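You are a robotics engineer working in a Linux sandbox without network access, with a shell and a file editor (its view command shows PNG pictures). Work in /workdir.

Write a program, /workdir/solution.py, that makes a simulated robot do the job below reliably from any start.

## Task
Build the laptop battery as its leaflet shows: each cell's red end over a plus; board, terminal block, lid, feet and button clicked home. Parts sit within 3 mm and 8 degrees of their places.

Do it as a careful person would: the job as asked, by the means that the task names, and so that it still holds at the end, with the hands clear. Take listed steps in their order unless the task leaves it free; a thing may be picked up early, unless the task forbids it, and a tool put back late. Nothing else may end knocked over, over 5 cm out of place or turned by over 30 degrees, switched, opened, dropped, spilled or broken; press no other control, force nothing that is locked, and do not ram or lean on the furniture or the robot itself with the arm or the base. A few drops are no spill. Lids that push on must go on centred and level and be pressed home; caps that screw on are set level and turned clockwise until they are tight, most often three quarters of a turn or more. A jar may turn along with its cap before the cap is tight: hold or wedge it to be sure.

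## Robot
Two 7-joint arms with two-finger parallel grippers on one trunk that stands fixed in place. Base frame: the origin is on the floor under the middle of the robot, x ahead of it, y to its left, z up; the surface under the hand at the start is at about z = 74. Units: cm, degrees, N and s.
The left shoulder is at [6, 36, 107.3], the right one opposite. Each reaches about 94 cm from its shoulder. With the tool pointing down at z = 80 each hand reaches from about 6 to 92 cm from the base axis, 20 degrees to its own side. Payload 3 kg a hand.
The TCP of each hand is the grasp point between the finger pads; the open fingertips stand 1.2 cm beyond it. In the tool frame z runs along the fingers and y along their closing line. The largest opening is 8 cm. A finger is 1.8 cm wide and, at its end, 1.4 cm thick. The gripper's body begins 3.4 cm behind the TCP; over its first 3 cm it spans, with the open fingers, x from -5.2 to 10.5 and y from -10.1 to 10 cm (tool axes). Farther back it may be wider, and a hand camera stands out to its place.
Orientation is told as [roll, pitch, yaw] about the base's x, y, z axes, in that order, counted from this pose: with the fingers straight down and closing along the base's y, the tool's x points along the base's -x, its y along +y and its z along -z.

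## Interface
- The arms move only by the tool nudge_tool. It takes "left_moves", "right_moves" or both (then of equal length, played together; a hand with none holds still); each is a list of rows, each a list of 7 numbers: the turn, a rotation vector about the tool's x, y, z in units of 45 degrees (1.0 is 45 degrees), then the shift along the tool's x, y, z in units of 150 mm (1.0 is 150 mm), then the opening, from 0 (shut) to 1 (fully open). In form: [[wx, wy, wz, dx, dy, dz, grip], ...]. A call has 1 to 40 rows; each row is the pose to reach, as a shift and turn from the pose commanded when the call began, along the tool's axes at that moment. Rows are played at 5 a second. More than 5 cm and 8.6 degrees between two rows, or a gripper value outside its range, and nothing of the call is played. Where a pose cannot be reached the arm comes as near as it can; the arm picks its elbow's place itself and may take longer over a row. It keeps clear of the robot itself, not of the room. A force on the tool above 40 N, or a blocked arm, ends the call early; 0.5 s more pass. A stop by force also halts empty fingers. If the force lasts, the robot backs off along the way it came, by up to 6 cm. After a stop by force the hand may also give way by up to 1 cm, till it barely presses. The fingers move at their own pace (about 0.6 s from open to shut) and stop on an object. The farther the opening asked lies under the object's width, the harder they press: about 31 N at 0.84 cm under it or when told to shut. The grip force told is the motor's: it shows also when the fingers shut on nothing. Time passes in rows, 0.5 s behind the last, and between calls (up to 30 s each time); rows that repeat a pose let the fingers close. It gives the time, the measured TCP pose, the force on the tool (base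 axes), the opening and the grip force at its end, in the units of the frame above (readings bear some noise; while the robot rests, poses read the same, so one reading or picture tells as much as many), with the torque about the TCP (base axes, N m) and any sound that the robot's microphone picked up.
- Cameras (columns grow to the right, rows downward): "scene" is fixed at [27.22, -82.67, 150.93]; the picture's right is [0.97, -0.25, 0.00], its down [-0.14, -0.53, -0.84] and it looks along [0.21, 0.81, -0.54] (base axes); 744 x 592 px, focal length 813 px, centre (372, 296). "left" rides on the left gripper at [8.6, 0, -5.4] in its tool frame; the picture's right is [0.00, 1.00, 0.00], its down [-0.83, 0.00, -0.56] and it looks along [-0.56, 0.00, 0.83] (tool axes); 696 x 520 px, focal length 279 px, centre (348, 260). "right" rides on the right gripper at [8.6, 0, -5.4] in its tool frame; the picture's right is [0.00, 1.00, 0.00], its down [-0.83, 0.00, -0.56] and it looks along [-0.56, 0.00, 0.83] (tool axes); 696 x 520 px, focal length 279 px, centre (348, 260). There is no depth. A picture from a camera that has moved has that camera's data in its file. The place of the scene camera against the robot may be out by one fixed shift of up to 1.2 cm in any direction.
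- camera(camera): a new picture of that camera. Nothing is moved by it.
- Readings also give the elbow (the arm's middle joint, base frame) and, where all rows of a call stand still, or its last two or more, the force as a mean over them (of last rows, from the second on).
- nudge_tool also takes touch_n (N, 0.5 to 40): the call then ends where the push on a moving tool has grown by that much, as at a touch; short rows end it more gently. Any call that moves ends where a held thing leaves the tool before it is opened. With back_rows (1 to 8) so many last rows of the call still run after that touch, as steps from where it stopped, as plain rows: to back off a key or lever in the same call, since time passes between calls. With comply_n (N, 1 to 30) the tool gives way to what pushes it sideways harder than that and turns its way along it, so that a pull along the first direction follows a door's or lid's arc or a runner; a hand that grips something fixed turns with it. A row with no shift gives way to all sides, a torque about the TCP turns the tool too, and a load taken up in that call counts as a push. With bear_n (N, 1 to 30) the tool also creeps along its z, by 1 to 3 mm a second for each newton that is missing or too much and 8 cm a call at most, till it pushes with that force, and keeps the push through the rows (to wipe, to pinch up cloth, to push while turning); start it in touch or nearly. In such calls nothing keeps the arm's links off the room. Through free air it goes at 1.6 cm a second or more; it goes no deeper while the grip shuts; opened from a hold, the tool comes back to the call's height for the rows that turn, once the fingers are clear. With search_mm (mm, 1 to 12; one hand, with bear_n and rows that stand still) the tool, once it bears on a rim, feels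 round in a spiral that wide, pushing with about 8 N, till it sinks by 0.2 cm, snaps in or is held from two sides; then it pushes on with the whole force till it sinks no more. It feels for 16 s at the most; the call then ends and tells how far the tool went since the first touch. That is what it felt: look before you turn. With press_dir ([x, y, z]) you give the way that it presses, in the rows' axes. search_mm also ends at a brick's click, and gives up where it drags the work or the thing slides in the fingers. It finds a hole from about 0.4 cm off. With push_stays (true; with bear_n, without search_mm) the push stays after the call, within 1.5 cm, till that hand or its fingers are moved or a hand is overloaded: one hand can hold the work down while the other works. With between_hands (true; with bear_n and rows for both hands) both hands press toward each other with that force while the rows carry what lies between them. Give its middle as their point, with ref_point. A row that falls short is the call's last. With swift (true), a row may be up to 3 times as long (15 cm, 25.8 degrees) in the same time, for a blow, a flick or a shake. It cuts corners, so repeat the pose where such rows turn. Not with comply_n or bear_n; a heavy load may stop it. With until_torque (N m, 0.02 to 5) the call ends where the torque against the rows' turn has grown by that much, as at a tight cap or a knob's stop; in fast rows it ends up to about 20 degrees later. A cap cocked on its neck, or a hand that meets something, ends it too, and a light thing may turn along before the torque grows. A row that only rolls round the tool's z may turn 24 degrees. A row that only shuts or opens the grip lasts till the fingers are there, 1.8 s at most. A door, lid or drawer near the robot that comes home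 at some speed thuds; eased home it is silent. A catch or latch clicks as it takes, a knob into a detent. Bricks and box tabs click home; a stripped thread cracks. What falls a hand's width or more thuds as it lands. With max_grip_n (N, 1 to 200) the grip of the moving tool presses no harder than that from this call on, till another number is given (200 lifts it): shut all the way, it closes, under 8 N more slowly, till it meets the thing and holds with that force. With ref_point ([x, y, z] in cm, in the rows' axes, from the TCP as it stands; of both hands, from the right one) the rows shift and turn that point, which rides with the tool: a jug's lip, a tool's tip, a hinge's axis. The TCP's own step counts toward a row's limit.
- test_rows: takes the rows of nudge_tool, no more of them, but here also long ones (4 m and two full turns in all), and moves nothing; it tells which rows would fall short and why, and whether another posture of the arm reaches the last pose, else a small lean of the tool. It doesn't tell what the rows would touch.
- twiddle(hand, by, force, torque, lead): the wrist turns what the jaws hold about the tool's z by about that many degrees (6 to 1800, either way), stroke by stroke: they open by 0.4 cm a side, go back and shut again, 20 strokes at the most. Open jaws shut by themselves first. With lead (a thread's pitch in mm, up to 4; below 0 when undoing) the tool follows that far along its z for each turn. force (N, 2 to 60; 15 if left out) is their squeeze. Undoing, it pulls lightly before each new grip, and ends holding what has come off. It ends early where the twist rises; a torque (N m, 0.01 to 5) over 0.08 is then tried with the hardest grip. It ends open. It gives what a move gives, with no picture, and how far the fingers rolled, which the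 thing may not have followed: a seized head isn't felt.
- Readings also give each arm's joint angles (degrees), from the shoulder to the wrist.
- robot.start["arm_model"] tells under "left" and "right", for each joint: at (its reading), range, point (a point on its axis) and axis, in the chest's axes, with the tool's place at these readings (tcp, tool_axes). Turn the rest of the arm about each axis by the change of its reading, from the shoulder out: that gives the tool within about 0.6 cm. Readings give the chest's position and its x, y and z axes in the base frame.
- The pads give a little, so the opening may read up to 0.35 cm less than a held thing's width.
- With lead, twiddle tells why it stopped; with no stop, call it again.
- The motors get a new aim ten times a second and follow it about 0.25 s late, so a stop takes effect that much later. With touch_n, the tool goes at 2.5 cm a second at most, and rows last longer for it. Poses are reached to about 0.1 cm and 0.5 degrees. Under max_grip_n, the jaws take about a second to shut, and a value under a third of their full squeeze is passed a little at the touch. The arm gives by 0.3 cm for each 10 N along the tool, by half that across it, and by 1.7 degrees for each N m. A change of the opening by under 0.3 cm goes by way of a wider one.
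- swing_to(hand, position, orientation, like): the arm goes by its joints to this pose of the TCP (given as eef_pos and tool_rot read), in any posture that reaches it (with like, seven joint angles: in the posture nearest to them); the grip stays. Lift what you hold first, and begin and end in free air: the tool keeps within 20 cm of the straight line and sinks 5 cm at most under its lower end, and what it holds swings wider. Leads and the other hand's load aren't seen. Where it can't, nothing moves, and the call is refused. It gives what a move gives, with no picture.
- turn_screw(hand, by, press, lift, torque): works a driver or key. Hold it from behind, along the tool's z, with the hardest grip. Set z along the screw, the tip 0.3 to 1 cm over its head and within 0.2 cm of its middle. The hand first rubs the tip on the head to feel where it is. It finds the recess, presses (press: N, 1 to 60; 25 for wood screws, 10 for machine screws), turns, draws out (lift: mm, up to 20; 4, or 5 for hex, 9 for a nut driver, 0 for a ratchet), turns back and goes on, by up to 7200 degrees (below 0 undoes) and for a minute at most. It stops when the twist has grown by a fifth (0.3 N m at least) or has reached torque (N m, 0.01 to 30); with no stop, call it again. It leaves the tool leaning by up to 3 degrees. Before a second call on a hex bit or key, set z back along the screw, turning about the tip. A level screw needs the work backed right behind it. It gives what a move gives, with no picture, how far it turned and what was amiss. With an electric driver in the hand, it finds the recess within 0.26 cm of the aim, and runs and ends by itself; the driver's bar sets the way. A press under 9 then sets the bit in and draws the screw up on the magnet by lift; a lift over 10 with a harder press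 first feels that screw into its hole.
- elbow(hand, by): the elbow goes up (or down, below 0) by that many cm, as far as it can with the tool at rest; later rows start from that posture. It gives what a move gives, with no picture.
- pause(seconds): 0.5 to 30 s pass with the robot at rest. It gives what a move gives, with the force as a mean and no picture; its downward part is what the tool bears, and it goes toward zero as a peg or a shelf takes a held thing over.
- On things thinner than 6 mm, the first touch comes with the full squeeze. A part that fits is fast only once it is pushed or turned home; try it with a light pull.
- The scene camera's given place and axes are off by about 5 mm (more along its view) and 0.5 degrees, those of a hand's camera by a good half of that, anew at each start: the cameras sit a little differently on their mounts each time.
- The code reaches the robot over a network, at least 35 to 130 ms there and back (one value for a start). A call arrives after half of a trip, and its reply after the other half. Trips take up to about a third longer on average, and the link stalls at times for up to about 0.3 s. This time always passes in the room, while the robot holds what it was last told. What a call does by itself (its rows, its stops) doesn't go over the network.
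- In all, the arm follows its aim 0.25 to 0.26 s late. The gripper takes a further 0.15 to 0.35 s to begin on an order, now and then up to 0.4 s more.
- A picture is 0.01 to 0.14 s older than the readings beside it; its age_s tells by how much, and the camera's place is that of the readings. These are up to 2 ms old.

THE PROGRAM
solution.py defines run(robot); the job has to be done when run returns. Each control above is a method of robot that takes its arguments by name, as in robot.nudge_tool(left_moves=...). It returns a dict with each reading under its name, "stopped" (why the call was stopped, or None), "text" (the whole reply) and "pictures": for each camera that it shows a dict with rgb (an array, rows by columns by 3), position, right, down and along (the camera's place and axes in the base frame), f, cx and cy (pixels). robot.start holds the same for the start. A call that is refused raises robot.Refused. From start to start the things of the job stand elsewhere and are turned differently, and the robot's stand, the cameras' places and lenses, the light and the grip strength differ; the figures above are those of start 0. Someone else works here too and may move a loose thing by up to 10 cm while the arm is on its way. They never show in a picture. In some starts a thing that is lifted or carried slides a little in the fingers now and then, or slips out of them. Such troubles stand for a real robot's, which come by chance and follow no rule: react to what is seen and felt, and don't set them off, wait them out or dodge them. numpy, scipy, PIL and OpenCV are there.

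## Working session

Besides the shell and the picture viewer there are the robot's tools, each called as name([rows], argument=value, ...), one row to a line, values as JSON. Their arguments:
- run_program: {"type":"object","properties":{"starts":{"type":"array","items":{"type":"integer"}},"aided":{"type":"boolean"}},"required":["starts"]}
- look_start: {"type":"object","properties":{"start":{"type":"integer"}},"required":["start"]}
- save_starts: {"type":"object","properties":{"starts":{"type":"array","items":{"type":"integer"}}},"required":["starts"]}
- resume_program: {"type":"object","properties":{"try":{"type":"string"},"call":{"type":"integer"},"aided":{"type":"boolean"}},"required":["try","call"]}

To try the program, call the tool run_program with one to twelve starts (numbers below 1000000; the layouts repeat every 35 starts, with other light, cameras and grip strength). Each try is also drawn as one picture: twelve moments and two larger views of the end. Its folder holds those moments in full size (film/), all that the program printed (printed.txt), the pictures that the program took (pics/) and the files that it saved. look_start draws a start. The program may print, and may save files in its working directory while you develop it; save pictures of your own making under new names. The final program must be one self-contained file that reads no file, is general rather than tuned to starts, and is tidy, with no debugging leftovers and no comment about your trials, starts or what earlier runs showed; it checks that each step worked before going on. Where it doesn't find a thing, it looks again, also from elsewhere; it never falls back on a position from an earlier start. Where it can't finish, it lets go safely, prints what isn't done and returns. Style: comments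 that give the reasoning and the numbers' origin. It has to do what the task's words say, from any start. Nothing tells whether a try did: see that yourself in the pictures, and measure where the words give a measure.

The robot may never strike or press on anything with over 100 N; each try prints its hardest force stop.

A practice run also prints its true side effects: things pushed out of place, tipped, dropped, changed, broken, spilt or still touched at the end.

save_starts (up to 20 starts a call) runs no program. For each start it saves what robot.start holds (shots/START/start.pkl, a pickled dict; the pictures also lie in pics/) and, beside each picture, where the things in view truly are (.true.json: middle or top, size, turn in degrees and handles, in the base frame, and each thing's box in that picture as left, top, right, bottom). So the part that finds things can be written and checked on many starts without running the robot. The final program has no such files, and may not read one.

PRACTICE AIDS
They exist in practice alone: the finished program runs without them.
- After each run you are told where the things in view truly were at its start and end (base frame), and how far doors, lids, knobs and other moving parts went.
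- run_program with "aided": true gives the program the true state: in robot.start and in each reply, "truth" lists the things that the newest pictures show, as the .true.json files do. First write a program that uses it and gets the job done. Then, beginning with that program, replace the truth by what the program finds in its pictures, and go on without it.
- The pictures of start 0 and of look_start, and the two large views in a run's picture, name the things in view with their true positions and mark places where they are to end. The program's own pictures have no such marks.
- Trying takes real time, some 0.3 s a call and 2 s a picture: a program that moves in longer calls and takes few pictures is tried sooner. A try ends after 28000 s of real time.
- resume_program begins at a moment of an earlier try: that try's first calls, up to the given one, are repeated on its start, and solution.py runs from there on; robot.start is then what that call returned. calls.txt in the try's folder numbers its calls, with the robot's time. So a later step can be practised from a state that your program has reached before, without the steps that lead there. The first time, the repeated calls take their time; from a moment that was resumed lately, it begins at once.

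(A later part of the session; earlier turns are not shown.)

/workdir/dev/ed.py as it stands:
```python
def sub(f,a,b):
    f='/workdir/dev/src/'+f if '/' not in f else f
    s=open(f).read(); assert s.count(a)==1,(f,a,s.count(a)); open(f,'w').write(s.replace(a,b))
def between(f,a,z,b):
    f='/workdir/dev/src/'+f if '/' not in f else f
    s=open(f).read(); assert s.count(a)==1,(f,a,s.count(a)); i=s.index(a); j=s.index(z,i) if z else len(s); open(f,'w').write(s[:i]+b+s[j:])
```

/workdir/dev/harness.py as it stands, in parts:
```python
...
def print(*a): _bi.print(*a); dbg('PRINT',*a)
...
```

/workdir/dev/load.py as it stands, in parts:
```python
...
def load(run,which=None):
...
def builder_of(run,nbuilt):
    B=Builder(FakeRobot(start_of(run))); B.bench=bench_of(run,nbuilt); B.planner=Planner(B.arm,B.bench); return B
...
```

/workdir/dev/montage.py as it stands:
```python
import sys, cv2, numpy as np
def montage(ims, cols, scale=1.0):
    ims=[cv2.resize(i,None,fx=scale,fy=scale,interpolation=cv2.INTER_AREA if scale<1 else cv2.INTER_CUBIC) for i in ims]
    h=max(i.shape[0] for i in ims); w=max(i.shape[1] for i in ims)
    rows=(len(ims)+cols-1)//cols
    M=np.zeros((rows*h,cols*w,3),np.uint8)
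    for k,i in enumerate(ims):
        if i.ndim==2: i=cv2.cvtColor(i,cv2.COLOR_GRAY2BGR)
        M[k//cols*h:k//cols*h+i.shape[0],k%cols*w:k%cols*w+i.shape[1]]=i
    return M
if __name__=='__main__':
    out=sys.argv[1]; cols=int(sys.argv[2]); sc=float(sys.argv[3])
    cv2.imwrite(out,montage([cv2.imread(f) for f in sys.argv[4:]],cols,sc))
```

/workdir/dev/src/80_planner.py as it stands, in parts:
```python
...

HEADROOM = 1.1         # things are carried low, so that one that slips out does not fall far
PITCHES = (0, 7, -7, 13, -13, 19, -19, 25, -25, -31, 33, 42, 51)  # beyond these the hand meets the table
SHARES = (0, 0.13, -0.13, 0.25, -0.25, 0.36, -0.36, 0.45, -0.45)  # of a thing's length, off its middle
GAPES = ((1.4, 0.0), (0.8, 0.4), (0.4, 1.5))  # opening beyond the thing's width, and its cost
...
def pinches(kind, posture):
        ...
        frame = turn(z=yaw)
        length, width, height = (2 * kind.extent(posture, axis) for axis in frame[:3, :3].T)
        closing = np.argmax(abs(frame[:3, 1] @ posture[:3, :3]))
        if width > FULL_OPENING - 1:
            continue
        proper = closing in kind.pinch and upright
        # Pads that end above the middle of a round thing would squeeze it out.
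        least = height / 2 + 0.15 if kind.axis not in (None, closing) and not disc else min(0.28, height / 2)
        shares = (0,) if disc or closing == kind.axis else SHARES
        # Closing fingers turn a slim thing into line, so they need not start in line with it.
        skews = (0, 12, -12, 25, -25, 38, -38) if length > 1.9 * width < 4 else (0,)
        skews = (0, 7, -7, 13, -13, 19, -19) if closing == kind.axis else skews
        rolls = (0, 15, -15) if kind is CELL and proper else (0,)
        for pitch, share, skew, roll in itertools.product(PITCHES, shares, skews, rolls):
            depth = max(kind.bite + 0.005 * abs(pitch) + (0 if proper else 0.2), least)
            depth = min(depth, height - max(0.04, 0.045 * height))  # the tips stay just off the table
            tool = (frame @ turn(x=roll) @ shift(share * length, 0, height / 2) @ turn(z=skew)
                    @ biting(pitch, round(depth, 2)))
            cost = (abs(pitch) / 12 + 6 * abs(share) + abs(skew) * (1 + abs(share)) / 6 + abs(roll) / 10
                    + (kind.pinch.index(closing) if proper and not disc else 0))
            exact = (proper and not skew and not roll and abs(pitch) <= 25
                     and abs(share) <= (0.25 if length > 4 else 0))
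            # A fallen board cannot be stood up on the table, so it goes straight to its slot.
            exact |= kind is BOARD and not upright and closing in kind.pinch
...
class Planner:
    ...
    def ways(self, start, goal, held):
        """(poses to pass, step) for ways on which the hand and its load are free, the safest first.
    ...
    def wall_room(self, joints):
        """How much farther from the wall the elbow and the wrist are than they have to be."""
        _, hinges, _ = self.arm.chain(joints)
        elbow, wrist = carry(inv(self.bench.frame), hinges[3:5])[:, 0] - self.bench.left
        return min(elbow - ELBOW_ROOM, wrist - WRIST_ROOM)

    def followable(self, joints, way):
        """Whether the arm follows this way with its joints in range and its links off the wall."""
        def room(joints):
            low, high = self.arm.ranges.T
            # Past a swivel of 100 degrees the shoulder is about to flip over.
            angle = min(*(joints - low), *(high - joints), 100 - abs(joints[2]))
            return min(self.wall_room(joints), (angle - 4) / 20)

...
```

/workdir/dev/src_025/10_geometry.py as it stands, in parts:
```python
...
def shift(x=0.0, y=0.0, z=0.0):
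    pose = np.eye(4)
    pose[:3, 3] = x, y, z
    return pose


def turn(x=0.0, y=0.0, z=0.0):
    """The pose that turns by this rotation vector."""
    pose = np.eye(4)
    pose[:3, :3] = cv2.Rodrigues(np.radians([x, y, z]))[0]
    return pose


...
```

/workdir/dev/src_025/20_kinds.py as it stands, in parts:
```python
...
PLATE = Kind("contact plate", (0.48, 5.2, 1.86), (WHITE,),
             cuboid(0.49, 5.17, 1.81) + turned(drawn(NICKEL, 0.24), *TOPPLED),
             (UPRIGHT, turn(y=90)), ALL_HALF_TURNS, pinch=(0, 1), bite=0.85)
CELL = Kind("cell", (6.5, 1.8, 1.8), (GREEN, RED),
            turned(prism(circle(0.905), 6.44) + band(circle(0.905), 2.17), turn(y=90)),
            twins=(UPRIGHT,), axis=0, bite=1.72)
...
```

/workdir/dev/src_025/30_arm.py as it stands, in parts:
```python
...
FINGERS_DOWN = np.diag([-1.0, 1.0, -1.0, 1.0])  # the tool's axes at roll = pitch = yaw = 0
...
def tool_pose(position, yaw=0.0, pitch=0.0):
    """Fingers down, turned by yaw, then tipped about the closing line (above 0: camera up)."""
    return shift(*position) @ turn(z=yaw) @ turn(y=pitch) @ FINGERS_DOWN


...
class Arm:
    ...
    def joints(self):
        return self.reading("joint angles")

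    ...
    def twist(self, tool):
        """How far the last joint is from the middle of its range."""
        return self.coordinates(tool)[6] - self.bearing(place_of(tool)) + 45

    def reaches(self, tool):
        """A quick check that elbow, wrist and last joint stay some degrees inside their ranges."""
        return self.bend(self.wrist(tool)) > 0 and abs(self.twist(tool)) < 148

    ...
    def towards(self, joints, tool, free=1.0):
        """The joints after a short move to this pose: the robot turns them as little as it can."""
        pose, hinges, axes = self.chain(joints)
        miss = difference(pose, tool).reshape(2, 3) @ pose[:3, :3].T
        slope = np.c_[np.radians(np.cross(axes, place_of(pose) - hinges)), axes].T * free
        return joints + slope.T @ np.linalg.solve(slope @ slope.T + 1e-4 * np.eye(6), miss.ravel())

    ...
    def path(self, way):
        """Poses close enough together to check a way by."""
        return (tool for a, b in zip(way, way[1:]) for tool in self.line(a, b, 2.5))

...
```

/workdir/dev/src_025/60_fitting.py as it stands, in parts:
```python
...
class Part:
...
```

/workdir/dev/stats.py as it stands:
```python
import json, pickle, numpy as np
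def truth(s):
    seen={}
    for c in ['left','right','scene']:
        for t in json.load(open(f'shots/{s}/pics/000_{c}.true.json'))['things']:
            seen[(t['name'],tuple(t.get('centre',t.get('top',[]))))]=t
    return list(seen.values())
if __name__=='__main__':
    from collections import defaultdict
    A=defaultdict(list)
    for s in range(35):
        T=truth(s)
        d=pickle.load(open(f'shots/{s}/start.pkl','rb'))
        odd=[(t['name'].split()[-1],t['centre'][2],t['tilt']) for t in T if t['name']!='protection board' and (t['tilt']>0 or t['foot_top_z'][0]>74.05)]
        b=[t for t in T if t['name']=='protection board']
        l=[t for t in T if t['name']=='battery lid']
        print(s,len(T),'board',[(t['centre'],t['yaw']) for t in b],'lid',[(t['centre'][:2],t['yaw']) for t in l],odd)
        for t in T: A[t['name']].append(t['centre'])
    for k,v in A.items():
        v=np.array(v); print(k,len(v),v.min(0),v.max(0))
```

```bash
cd /workdir && cat > /tmp/e2.py <<'EOF'
exec(open('dev/ed.py').read())
between('80_planner.py','        shares = (0,) if disc or closing == kind.axis else SHARES','        for pitch, share, skew, roll','''        shares, skews, rolls = SHARES, (0,), (0,)
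        if disc:
            shares = (0,)
        elif closing == kind.axis:
            shares, skews = both_ways(0.18, 0.36), both_ways(5, 10, 15, 19)
        elif kind is CELL:  # it turns into line most easily, and the pads can meet it anywhere around
            skews, rolls = both_ways(12, 25, 32, 38, 44, 50), both_ways(8, 15, 20)
        elif length > 1.9 * width < 4:
            # Closing fingers turn a slim thing into line, so they need not start in line with it.
            skews = both_ways(12, 25, 38)
''')
sub('80_planner.py','''HEADROOM = 1.1 ''','''
def both_ways(*amounts):
    return (0, *(sign * amount for amount in amounts for sign in (1, -1)))


HEADROOM = 1.1 ''')
sub('80_planner.py','(0, 7, -7, 13, -13, 19, -19, 25, -25, -31, 33, 42, 51)','(*both_ways(7, 13, 19, 25), -31, 33, 42, 51)')
sub('80_planner.py','(0, 0.13, -0.13, 0.25, -0.25, 0.36, -0.36, 0.45, -0.45)','both_ways(0.13, 0.25, 0.36, 0.45)')
EOF
python /tmp/e2.py; OMP_NUM_THREADS=1 timeout 560 python dev/t_alley.py only;  OMP_NUM_THREADS=1 python dev/t_why2.py x
```

```text
22464 grips 0.9842751026153564
0 [-27.33  25.59] -118 reach 84 leaflet [-21.04  20.68] None 5s
0 [-33.02  27.  ] 176 reach 87 leaflet [-21.04  20.68] None 5s
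1 [-18.96  32.34] 67 reach 85 leaflet [-14.04  21.72] None 5s
3 [-33.98  22.36] -69 reach 86 leaflet [-17.82  23.25] (np.float64(18.3), np.float64(1.8), array([  11.,   44.,    0., -116.])) 3s
3 [-30.82  24.22] -82 reach 87 leaflet [-17.82  23.25] (np.float64(8.3), np.float64(6.5), array([  -0.,   42.,    0., -153.])) 1s
6 [-36.57  -7.48] 160 reach 53 leaflet [-17.15  16.53] (np.float64(8.3), np.float64(6.5), array([  0.,  51.,   0., -95.])) 3s
7 [-21.93  27.97] 76 reach 86 leaflet [-14.92  18.73] None 4s
9 [-37.26  -8.52] -4 reach 54 leaflet [-19.09  22.53] (np.float64(5.1), np.float64(6.5), array([ -0.,  51.,   0., -89.])) 1s
17 [-36.99  -3.96] -172 reach 53 leaflet [-17.65  22.03] (np.float64(7.3), np.float64(6.5), array([  0.,  51.,   0., -72.])) 2s
21 [-33.26  18.78] -79 reach 87 leaflet [-15.68  21.43] None 4s
22 [-37.74 -12.3 ] 176 reach 51 leaflet [-15.58  24.87] (np.float64(8.7), np.float64(6.5), array([ -0.,  51.,   0., -84.])) 3s
23 [-31.36  23.2 ] 137 reach 87 leaflet [-24.64  19.94] None 4s
25 [-35.63  15.05] 177 reach 74 leaflet [-33.51  21.96] (np.float64(3.6), np.float64(6.5), array([ -0., -13.,   0., 102.])) 0s
28 [-37.66   0.5 ] -173 reach 56 leaflet [-16.39  21.79] (np.float64(4.2), np.float64(6.5), array([  0., -25.,   0.,  97.])) 1s
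28 [-37.01 -15.87] -153 reach 40 leaflet [-16.39  21.79] (np.float64(6.3), np.float64(6.5), array([  0.,  51.,   0., -68.])) 2s
31 [-37.73 -13.32] -174 reach 56 leaflet [-21.47  23.77] (np.float64(5.4), np.float64(6.5), array([ -0., -25.,   0., 101.])) 1s
33 [-37.35  -9.56] -5 reach 53 leaflet [-19.56  20.41] (np.float64(6.1), np.float64(6.5), array([ -0., -25.,   0., 100.])) 1s
6 of 417
shoulder [  6.01  36.   107.28] wall -40.42444623690841 leaflet [[-17.8, 27.9, -5.4], [-15.9, 17.5, 0.6], [-20.5, 42.3, 20.4], [-18.6, 32.0, 26.4], [23.4, 35.7, -5.5], [25.4, 25.3, 0.5], [20.7, 50.1, 20.3], [22.7, 39.8, 26.3]]
cell [-34.86  15.13   0.9 ] feasible 11 7 span bend twist wall leaflet low fingers
   [ 0.8  4.1  5.8  0.9  4.9  7.3 59.9] [0 0] [   0.   42.    0. -122.] 6.5 7.9
   [ 0.5  4.2  5.8  0.6  4.9  7.3 61.9] [0 0] [   0.   42.    0. -122.] 6.5 6.5
   [ 0.3  4.3  5.8  0.4  5.   7.3 63.8] [0 0] [   0.   42.    0. -122.] 6.5 5.2
   [ 0.2  5.2  2.3  0.2  8.7  9.5 62.4] [1 2] [-15. -21.   0.  95.] 1.8 15.9
   [ 0.2  4.   5.8  0.4  4.2  1.3 65.2] [0 0] [   0.   51.    0. -122.] 6.5 8.7
shoulder [  6.02  35.99 107.31] wall -40.48672473339111 leaflet [[-24.3, 27.3, -5.4], [-24.2, 16.8, 0.6], [-24.3, 42.0, 20.4], [-24.3, 31.4, 26.4], [17.7, 27.7, -5.5], [17.8, 17.1, 0.5], [17.6, 42.3, 20.3], [17.7, 31.7, 26.3]]
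cell [-29.99  26.18   0.9 ] feasible 0 0 span bend twist wall leaflet low fingers
   [ 7.2  3.2 13.2 -0.1 -0.2 13.2 72.2] [2 0] [ 17.  -8.   0. -53.] 1.8 14.0
   [ 1.8  6.5 13.5 -0.3 -0.2 28.2 75.8] [2 0] [  0.   0.   0. -50.] 1.8 10.4
   [ 4.1  5.2 13.5 -0.1 -0.3 27.  76. ] [2 0] [  7.  -3.   0. -50.] 1.8 11.8
   [ 5.9  4.1 13.4  0.  -0.3 19.4 74.5] [2 0] [ 13.  -5.   0. -51.] 1.8 13.0
   [ 6.2  3.7 13.3 -0.3 -0.3 19.9 78.7] [2 0] [ 13. -11.   0. -52.] 1.8 12.5
[(0, [6.0, 36.0, 107.3]), (1, [6.0, 36.0, 107.3]), (2, [6.0, 36.0, 107.3]), (3, [6.0, 36.0, 107.3]), (11, [6.0, 36.0, 107.3])]
35 [-0.01, -0.0, 107.3]
36 [0.01, 0.0, 107.31]
70 [0.01, -0.01, 107.31]
1000 [0.01, 0.0, 107.31]
```

```bash
cd /workdir && grep -n "above 40\|too high\|over 40\|force on the tool" runs/026_start145/log.txt | grep -v "as much as" | cut -c1-260; echo; grep -n -B12 -A3 "no free way" runs/026_start147/log.txt | sed -E 's/ F \[[^]]*\]//' | cut -c1-170; grep -c leant runs/026_*/log.txt | grep -v ":0"; python dev/check.py 026
```

```text
386:  . 319 t584  [52.15, -11.92, 75.28] [0.1, 0.1, -52.9] F [-0.8, 0.5, 0.1] w 2.24 q [61, 49, -16, 97, 20, 37, -19] e 12 in row 1 (left hand): the force on the tool passed its limit at 40 N (the readings are from   

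123-  . 103 t175  [63.71, 14.16, 79.35] [0.0, -0.2, -90.1] w 0.0 q [37, 38, -16, 111, 18, 34, -81] e 23   
124-  . 104 t178 {'touch_n': 4.0} [63.74, 14.14, 78.21] [0.0, -0.2, -90.1] w 0.0 q [36, 39, -16, 110, 18, 33, -81] e 22 in row 13 (left hand): the force on the tool chang
125-FINGERTIP contact plate 0.01 0
126-  . 105 t179  [63.65, 14.16, 79.31] [0.0, -0.2, -90.1] w 0.0 q [37, 38, -16, 111, 18, 34, -81] e 22   
127-PLAN contact plate False 5.12 [ 46.02  47.57  76.36   0.1  -25.03   0.    68.  ] 0.48
128-  . 106 t184  [45.93, 47.44, 79.65] [0.0, -25.1, 68.2] w 2.28 q [10, 29, -3, 140, 102, -23, -29] e 33   
129-  . 107 pic 29
130-THERE contact plate False 1 0.3 [ 0.05 -0.06 -0.    0.17  0.27  0.17] 0.59 0.65 True
131-  . 108 t186 {'touch_n': 8.0} [46.01, 47.41, 77.85] [0.6, -25.4, 67.9] w 2.28 q [13, 32, -5, 140, 97, -22, -22] e 31   
132-  . 109 t190 {'touch_n': 4.0} [45.99, 47.47, 76.49] [0.6, -25.4, 67.9] w 2.28 q [15, 34, -7, 141, 90, -21, -14] e 31   
133-  . 110 t191  [46.01, 47.55, 76.49] [0.6, -25.4, 67.9] w 0.4 q [15, 34, -7, 141, 90, -21, -14] e 31   
134-  . 111 t193  [46.0, 47.51, 80.61] [0.7, -25.4, 67.9] w 0.4 q [9, 28, -2, 138, 107, -25, -35] e 33   
135:PRINT Looking again, as there is no free way.
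136-  . 112 t195  [46.03, 47.54, 80.64] [0.3, -25.0, 56.3] w 0.4 q [16, 24, -9, 150, 77, -19, -14] e 32   
137-  . 113 t199 {'touch_n': 2.0} [46.06, 47.55, 78.86] [0.4, -25.0, 56.3] w 0.4 q [10, 27, -4, 150, 67, -22, -5] e 33   
138-  . 114 t203 {'touch_n': 2.0} [45.99, 47.54, 77.09] [0.0, -25.4, 56.1] w 0.4 q [4, 30, 0, 151, 58, -26, 2] e 34   
026_start140 seen 0 worst [0 0] own 0.15 snap 6 pop 0 thud 0 searches 1 boardtries 1 setbacks 0 ['REAL 805 cpu 21']
026_start141 seen 0 worst [0 0] own 0.16 snap 6 pop 0 thud 1 searches 0 boardtries 1 setbacks 2 ['REAL 1045 cpu 45']
026_start142 seen 0 worst [0 0] own 9.00 snap 0 pop 0 thud 0 searches 1 boardtries 0 setbacks 10 ['REAL 885 cpu 51']
026_start143 seen 0 worst [0 0] own 0.16 snap 6 pop 0 thud 0 searches 2 boardtries 1 setbacks 3 ['REAL 1149 cpu 33']
026_start144 seen 0 worst [0 0] own 0.18 snap 6 pop 0 thud 0 searches 0 boardtries 1 setbacks 0 ['REAL 935 cpu 22']
026_start145 seen 0 worst [0 0] own 0.15 snap 6 pop 0 thud 0 searches 2 boardtries 1 setbacks 0 ['REAL 913 cpu 21']
026_start146 seen 0 worst [0 0] own 0.13 snap 6 pop 0 thud 0 searches 0 boardtries 1 setbacks 1 ['REAL 990 cpu 22']
026_start147 seen 0 worst [0 0] own 0.14 snap 6 pop 0 thud 0 searches 3 boardtries 1 setbacks 1 ['REAL 898 cpu 24']
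026_start148 seen 0 worst [0 0] own 0.22 snap 6 pop 0 thud 0 searches 1 boardtries 1 setbacks 4 ['REAL 1003 cpu 36']
026_start149 seen 0 worst [0 0] own 0.15 snap 6 pop 0 thud 0 searches 1 boardtries 1 setbacks 0 ['REAL 846 cpu 20']
026_start150 seen 0 worst [0 0] own 0.15 snap 6 pop 0 thud 0 searches 1 boardtries 1 setbacks 0 ['REAL 882 cpu 27']
026_start151 seen 0 worst [0 0] own 9.00 snap 0 pop 0 thud 0 searches 0 boardtries 0 setbacks 10 ['REAL 748 cpu 39']
```

```bash
cd /workdir && ./lg 026 145 314 324 170; ./lg 026 147 114 135 130; grep -h "THERE \(cell\|contact plate\|board\) True" runs/026_start148/log.txt | tail -11 | cut -c1-120
```

```text
THERE cell False 1 0.3 [ 0.05  0.01 -0.01  0.    0.23 -0.17] 0.78 0.95 True
  . 315 t576 T8.0 [52.01 -11.99 77.59] [0.0 0.0 -53.2] F [0.0 0.4 0.6] w 3.26   
  . 316 t577  [52.08 -12.0 77.63] [-0.1 0.2 -52.9] F [-0.3 0.2 0.7] w 3.26   
  . 317 t581 T4.0 [52.06 -11.98 75.72] [-0.1 0.3 -52.9] F [0.3 -0.1 0.2] w 3.26   
  . 318 t583 T4.0 [52.18 -11.97 75.24] [-0.1 0.2 -52.9] F [0.4 0.1 0.2] w 3.26   
  . 319 t584  [52.15 -11.92 75.28] [0.1 0.1 -52.9] F [-0.8 0.5 0.1] w 2.24 the force on the tool passed its limit at 40 N (the readings are from   
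  . 320 t586  [52.17 -11.96 75.33] [0.1 0.1 -52.8] F [0.3 -0.1 0.0] w 1.7   
  . 321 t587  [52.1 -11.88 79.34] [0.1 0.2 -52.8] F [-0.3 0.0 0.1] w 1.67   
  . 322 t592  [57.15 10.59 79.46] [-0.1 0.1 -89.9] F [0.4 0.4 -0.4] w 1.67   
HELD cell [0.12 0.01 0.43] [-0.1  -0.01  0.05  0.   -0.5  -0.12] 0.76 wide [-0.12 -0.01  0.06 -0.   -0.61 -0.11] 0.75
  . 324 t593 T8.0 [57.09 10.45 79.39] [-0.2 -0.4 -89.9] F [0.7 -0.1 -1.5] w 1.67   
  . 114 t203 T2.0 [45.99 47.54 77.09] [0.0 -25.4 56.1] F [-0.4 -0.1 0.5] w 0.4   
  . 115 t206 T2.0 [45.98 47.65 76.48] [0.0 -25.4 56.1] F [-0.7 0.8 0.1] w 0.4 TOUCH
  . 116 t207  [46.11 47.6 76.48] [0.5 -25.2 55.9] F [-0.4 0.6 -0.1] w 1.19   
  . 117 t208  [46.06 47.53 79.57] [0.5 -25.2 55.9] F [0.4 -0.2 0.4] w 1.19   
  . 118 t210  [46.04 47.55 81.57] [0.5 -25.2 55.9] F [-1.1 0.0 0.4] w 1.19   
  . 119 t215  [57.8 15.58 90.89] [0.0 0.1 -79.0] F [0.3 0.8 0.9] w 7.99   
  . 120 t218  [54.2 38.41 83.79] [0.0 24.8 -78.6] F [-0.2 1.1 -0.1] w 7.99   
  . 122 t219  [53.34 41.82 85.16] [0.0 12.2 -79.0] F [-0.7 0.8 -0.1] w 7.99   
  . 124 t221  [42.51 42.99 85.06] [0.0 12.2 -78.9] F [0.9 0.5 0.2] w 7.99   
  . 126 t222  [43.05 36.31 83.59] [0.2 25.1 -78.9] F [-0.8 -0.3 0.4] w 7.99   
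EXAMINED contact plate [46.45 48.34 74.89] 0.0 [46.61 48.43 74.86] [ 0. -0.  1.] 0.62
  . 128 t225  [53.39 40.34 88.01] [-0.1 11.8 -78.7] F [0.2 -0.4 0.7] w 7.99   
  . 130 t226  [45.57 42.76 87.85] [0.0 11.8 -78.7] F [0.4 -0.9 -0.1] w 7.99   
  . 132 t228  [44.47 35.17 87.98] [0.2 12.2 -79.0] F [0.0 0.1 -0.5] w 7.99   
THERE cell False 1 0.3 [ 0.03  0.03  0.    0.   -0.04  0.12] 0.77 0.92 True
THERE cell False 2 0.3 [ 0.04 -0.03 -0.    0.   -0.03  0.08] 0.72 0.97 True
THERE cell False 1 0.3 [ 0.    0.04 -0.02 -0.    0.18  0.14] 0.76 0.93 True
THERE cell False 3 0.3 [ 0.05 -0.08 -0.02  0.   -0.4  -0.09] 0.75 0.88 True
THERE contact plate False 3 0.3 [0.01 0.01 0.05 0.11 0.1  0.03] 0.69 0.76 True
PLAN contact plate False 5.12 [ 46.17  47.68  76.32   0.04 -25.01   0.    68.52] 0.48
  . 134 t233  [49.55 38.14 83.05] [0.1 -25.1 68.7] F [0.1 0.9 0.3] w 2.3   
  . 135 t235  [46.12 47.73 79.61] [0.1 -25.1 68.5] F [0.4 0.3 -0.4] w 2.3   
THERE contact plate True 1 0.3 [-0.02 -0.09  0.    0.01 -0.16  0.06] 0.65 0.88 True
THERE contact plate True 2 0.3 [-0.07 -0.09 -0.06  0.05  0.27 -0.43] 0.64 0.7 True
THERE contact plate True 2 0.3 [-0.08 -0.05 -0.02  0.07  0.2  -0.98] 0.61 0.61 True
THERE contact plate True 2 0.3 [-0.11  0.09  0.06  0.04 -0.15  0.35] 0.64 0.65 True
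THERE cell True 1 0.3 [ 0.14  0.05 -0.02  0.   -0.06  1.01] 0.65 0.98 True
THERE cell True 1 0.3 [ 0.07  0.04 -0.01  0.   -0.05 -0.02] 0.76 0.97 True
THERE cell True 2 0.3 [ 0.17  0.14 -0.   -0.   -0.06  0.04] 0.72 0.96 True
THERE cell True 2 0.3 [ 0.12  0.04 -0.01  0.    0.04  0.61] 0.7 0.98 True
THERE cell True 2 0.3 [ 0.1   0.12  0.04 -0.   -0.01  0.01] 0.76 0.93 True
THERE cell True 2 0.3 [ 0.02 -0.02  0.04  0.    0.01 -0.  ] 0.79 0.92 True
THERE board True 2 0.3 [-0.05 -0.04  0.03 -0.    0.19  0.04] 0.67 0.89 True
```

```bash
cd /workdir && cat > /tmp/t.py <<'EOF'
exec(open('dev/load.py').read())
B=builder_of('runs/026_start147',3); b,P,arm=B.bench,B.planner,B.arm
print(arm.ranges.T)
pose=shift(46.0,47.51,80.61)@turn(z=67.9)@turn(y=-25.4)@turn(x=0.7)@FINGERS_DOWN
q=np.array([9, 28, -2, 138, 107, -25, -35.]); 
for _ in range(3): q=arm.towards(q,pose)
print(q,P.wall_room(q))
arm.opening=0; arm.aim=pose
held=Part(PLATE,inv(shift(z=-4.1)@pose)@shift(46.5,48.3,74.93)@turn(z=-22))
hub=tool_pose(P.hub,67.9); print('hub',P.hub,arm.twist(hub),arm.reaches(hub))
for way,step in itertools.islice(P.ways(pose,hub,held),6):
    j=q; out=[]
    for t in arm.path(way):
        j=arm.towards(j,t); low,high=arm.ranges.T; out.append((round(P.wall_room(j),1),round(min(*(j-low),*(high-j),100-abs(j[2])))))
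    print(len(way),step,P.followable(q,[*way,hub]),[(float(a),b) for a,b in out],j.round())
EOF
OMP_NUM_THREADS=1 python /tmp/t.py; awk '/^  \. /{n=$2+0} n>=136 && n<=150' runs/026_start147/log.txt | grep -v truth | sed -E 's/ F \[[^]]*\]//' | cut -c1-150
```

```text
[[-164.  -99. -164.    6. -164.  -33. -209.]
 [ 164.   99.  164.  174.  164.  179.  119.]]
[  8.82  27.81  -1.9  138.03 107.37 -25.04 -35.09] 9.29468002456213
hub [57.71 15.54 91.  ] 134.4887851048154 True
3 1.4 False [(9.3, 5), (9.6, 2), (9.9, 0), (10.2, -3), (10.6, -6), (11.1, -8), (11.6, -11), (12.2, -14), (12.8, -17), (13.5, -20), (12.9, -21), (12.4, -22), (11.9, -23), (11.5, -25), (11.1, -26), (10.9, -27), (10.7, -29)] [ -1.  48.  38.  81. 149. -62. -70.]
4 1.4 False [(9.3, 5), (9.6, 2), (9.9, 0), (10.2, -3), (10.6, -6), (11.1, -8), (11.6, -11), (12.2, -14), (12.8, -17), (13.5, -20), (12.9, -21), (12.4, -22), (11.9, -24), (11.5, -25), (11.2, -27), (10.9, -28), (10.8, -30), (10.7, -29)] [ -1.  48.  38.  81. 149. -62. -70.]
3 1.4 False [(7.8, 5), (6.8, 3), (6.0, 0), (5.3, -2), (4.8, -5), (4.4, -8), (4.1, -10), (4.0, -13), (4.1, -16), (4.4, -19), (5.4, -20), (6.2, -21), (7.1, -22), (8.0, -24), (8.8, -25), (9.7, -27), (10.6, -29)] [ -1.  48.  38.  81. 149. -62. -70.]
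4 1.4 False [(9.3, 5), (9.6, 2), (9.9, 0), (10.2, -3), (10.6, -6), (11.1, -8), (11.6, -11), (12.2, -14), (12.8, -17), (13.5, -20), (12.9, -21), (12.4, -23), (11.9, -24), (11.5, -26), (11.2, -27), (11.0, -29), (10.9, -31), (10.7, -29)] [ -1.  48.  38.  81. 149. -62. -70.]
4 1.4 False [(7.8, 5), (6.8, 3), (6.0, 0), (5.3, -2), (4.8, -5), (4.4, -8), (4.1, -10), (4.0, -13), (4.1, -16), (4.4, -19), (5.4, -20), (6.3, -21), (7.1, -23), (8.0, -24), (8.9, -26), (9.8, -28), (10.8, -30), (10.7, -29)] [ -1.  48.  38.  81. 149. -62. -70.]
4 1.4 False [(9.3, 5), (9.6, 2), (9.9, 0), (8.5, -2), (7.3, -5), (6.3, -7), (5.5, -10), (4.9, -13), (4.5, -16), (4.4, -19), (5.4, -20), (6.2, -21), (7.1, -22), (8.0, -24), (8.8, -25), (9.7, -27), (10.6, -29)] [ -1.  48.  38.  81. 149. -62. -70.]
  . 136 pic 37
THERE contact plate False 1 0.3 [-0.    0.03  0.01  0.14  0.2   0.08] 0.53 0.55 True
  . 137 t236 {'touch_n': 8.0} [46.14, 47.71, 77.79] [0.1, -25.1, 68.5] w 2.3 q [41, 34, -35, 153, 48, -8, 33] e 24   
  . 138 t240 {'touch_n': 4.0} [46.16, 47.68, 76.3] [0.1, -25.1, 68.5] w 2.3 q [36, 35, -30, 152, 47, -11, 33] e 25   
  . 139 t241  [46.16, 47.68, 76.31] [0.1, -25.1, 68.4] w 0.4 q [36, 35, -30, 152, 47, -11, 33] e 26   
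  . 140 t243  [46.14, 47.71, 80.4] [0.1, -25.1, 68.5] w 0.4 q [52, 32, -46, 155, 48, -3, 32] e 22   
  . 141 t248  [59.75, 27.51, 81.62] [-0.1, 0.1, 68.3] w 0.4 q [59, 37, -48, 125, 47, 38, 46] e 19   
  . 142 t252  [58.29, 12.67, 80.87] [0.1, -14.9, -64.5] w 0.4 q [30, 28, -4, 127, 39, 17, -75] e 25   
  . 143 t255  [57.31, 2.99, 80.4] [-0.3, -25.0, -152.8] w 0.4 q [18, 41, 11, 100, 16, 56, -136] e 26   
  . 144 t256  [53.59, 1.99, 80.42] [-0.3, -25.0, -153.5] w 0.4 q [19, 37, 12, 107, 17, 52, -136] e 26   
  . 145 t260 {'touch_n': 2.0} [53.56, 1.96, 78.63] [-0.4, -25.0, -153.5] w 0.4 q [19, 39, 12, 106, 16, 51, -136] e 26   
  . 146 t265 {'touch_n': 2.0} [53.61, 1.97, 76.91] [0.4, -25.0, -153.8] w 0.4 q [19, 41, 13, 106, 16, 48, -137] e 26   
  . 147 t267 {'touch_n': 2.0} [53.62, 1.96, 76.32] [0.4, -25.0, -153.8] w 0.4 q [19, 42, 13, 106, 16, 48, -137] e 26 in row 8 (left hand): the force o
  . 148 t269  [53.62, 1.96, 76.32] [0.0, -24.7, -153.6] w 1.21 q [19, 42, 12, 106, 16, 48, -136] e 25   
  . 149 t270  [53.61, 1.88, 79.59] [0.0, -24.7, -153.7] w 1.21 q [19, 38, 13, 107, 16, 51, -136] e 26   
  . 150 t271  [53.61, 1.94, 81.58] [0.0, -24.7, -153.6] w 1.21 q [18, 36, 13, 108, 16, 52, -135] e 26   
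```

```bash
cd /workdir && python - <<'EOF'
import re,glob,numpy as np
for f in sorted(glob.glob('runs/02[0356]_*/log.txt')):
    Q=[(int(m[0]),eval(m[1])) for m in re.findall(r'\. (\d+) t.*? q (\[.*?\])',open(f).read())]
    big=[(n,q[4],q[5]) for n,q in Q if abs(q[4])>80]
    if big: print(f[5:-8],len(big),max(big,key=lambda b:abs(b[1])),big[0][0],big[-1][0],open(f).read().count('no free way'))
EOF
```

```text
020_start36 1 (303, -85, 12) 303 303 0
023_start104 1 (270, -81, 45) 270 270 0
023_start72 6 (374, -91, 9) 370 376 0
023_start80 5 (121, -93, -4) 118 122 0
023_start87 2 (321, -85, 36) 265 321 0
026_start141 1 (113, -84, 22) 113 113 0
026_start142 7 (256, -95, 20) 252 259 0
026_start147 6 (111, 107, -25) 106 118 1
026_start150 5 (116, -97, 10) 113 118 0
```

```bash
cd /workdir && cat > /tmp/e3.py <<'EOF'
exec(open('dev/ed.py').read())
between('80_planner.py','            # Past a swivel of 100','            return min(self.wall_room','''            # The shoulder flips over past a swivel of 100 degrees, a wrist that is bent back past a roll of 80.
            unflipped = min(100 - abs(joints[2]), max(80 - abs(joints[4]), joints[5] + 4))
            angle = min(*(joints - low), *(high - joints), unflipped)
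''')
sub('80_planner.py','max(0.04, 0.045 * height)','max(0.04, 0.075 * height)')
EOF
python /tmp/e3.py; ./mk
```

```text
(no output)
```

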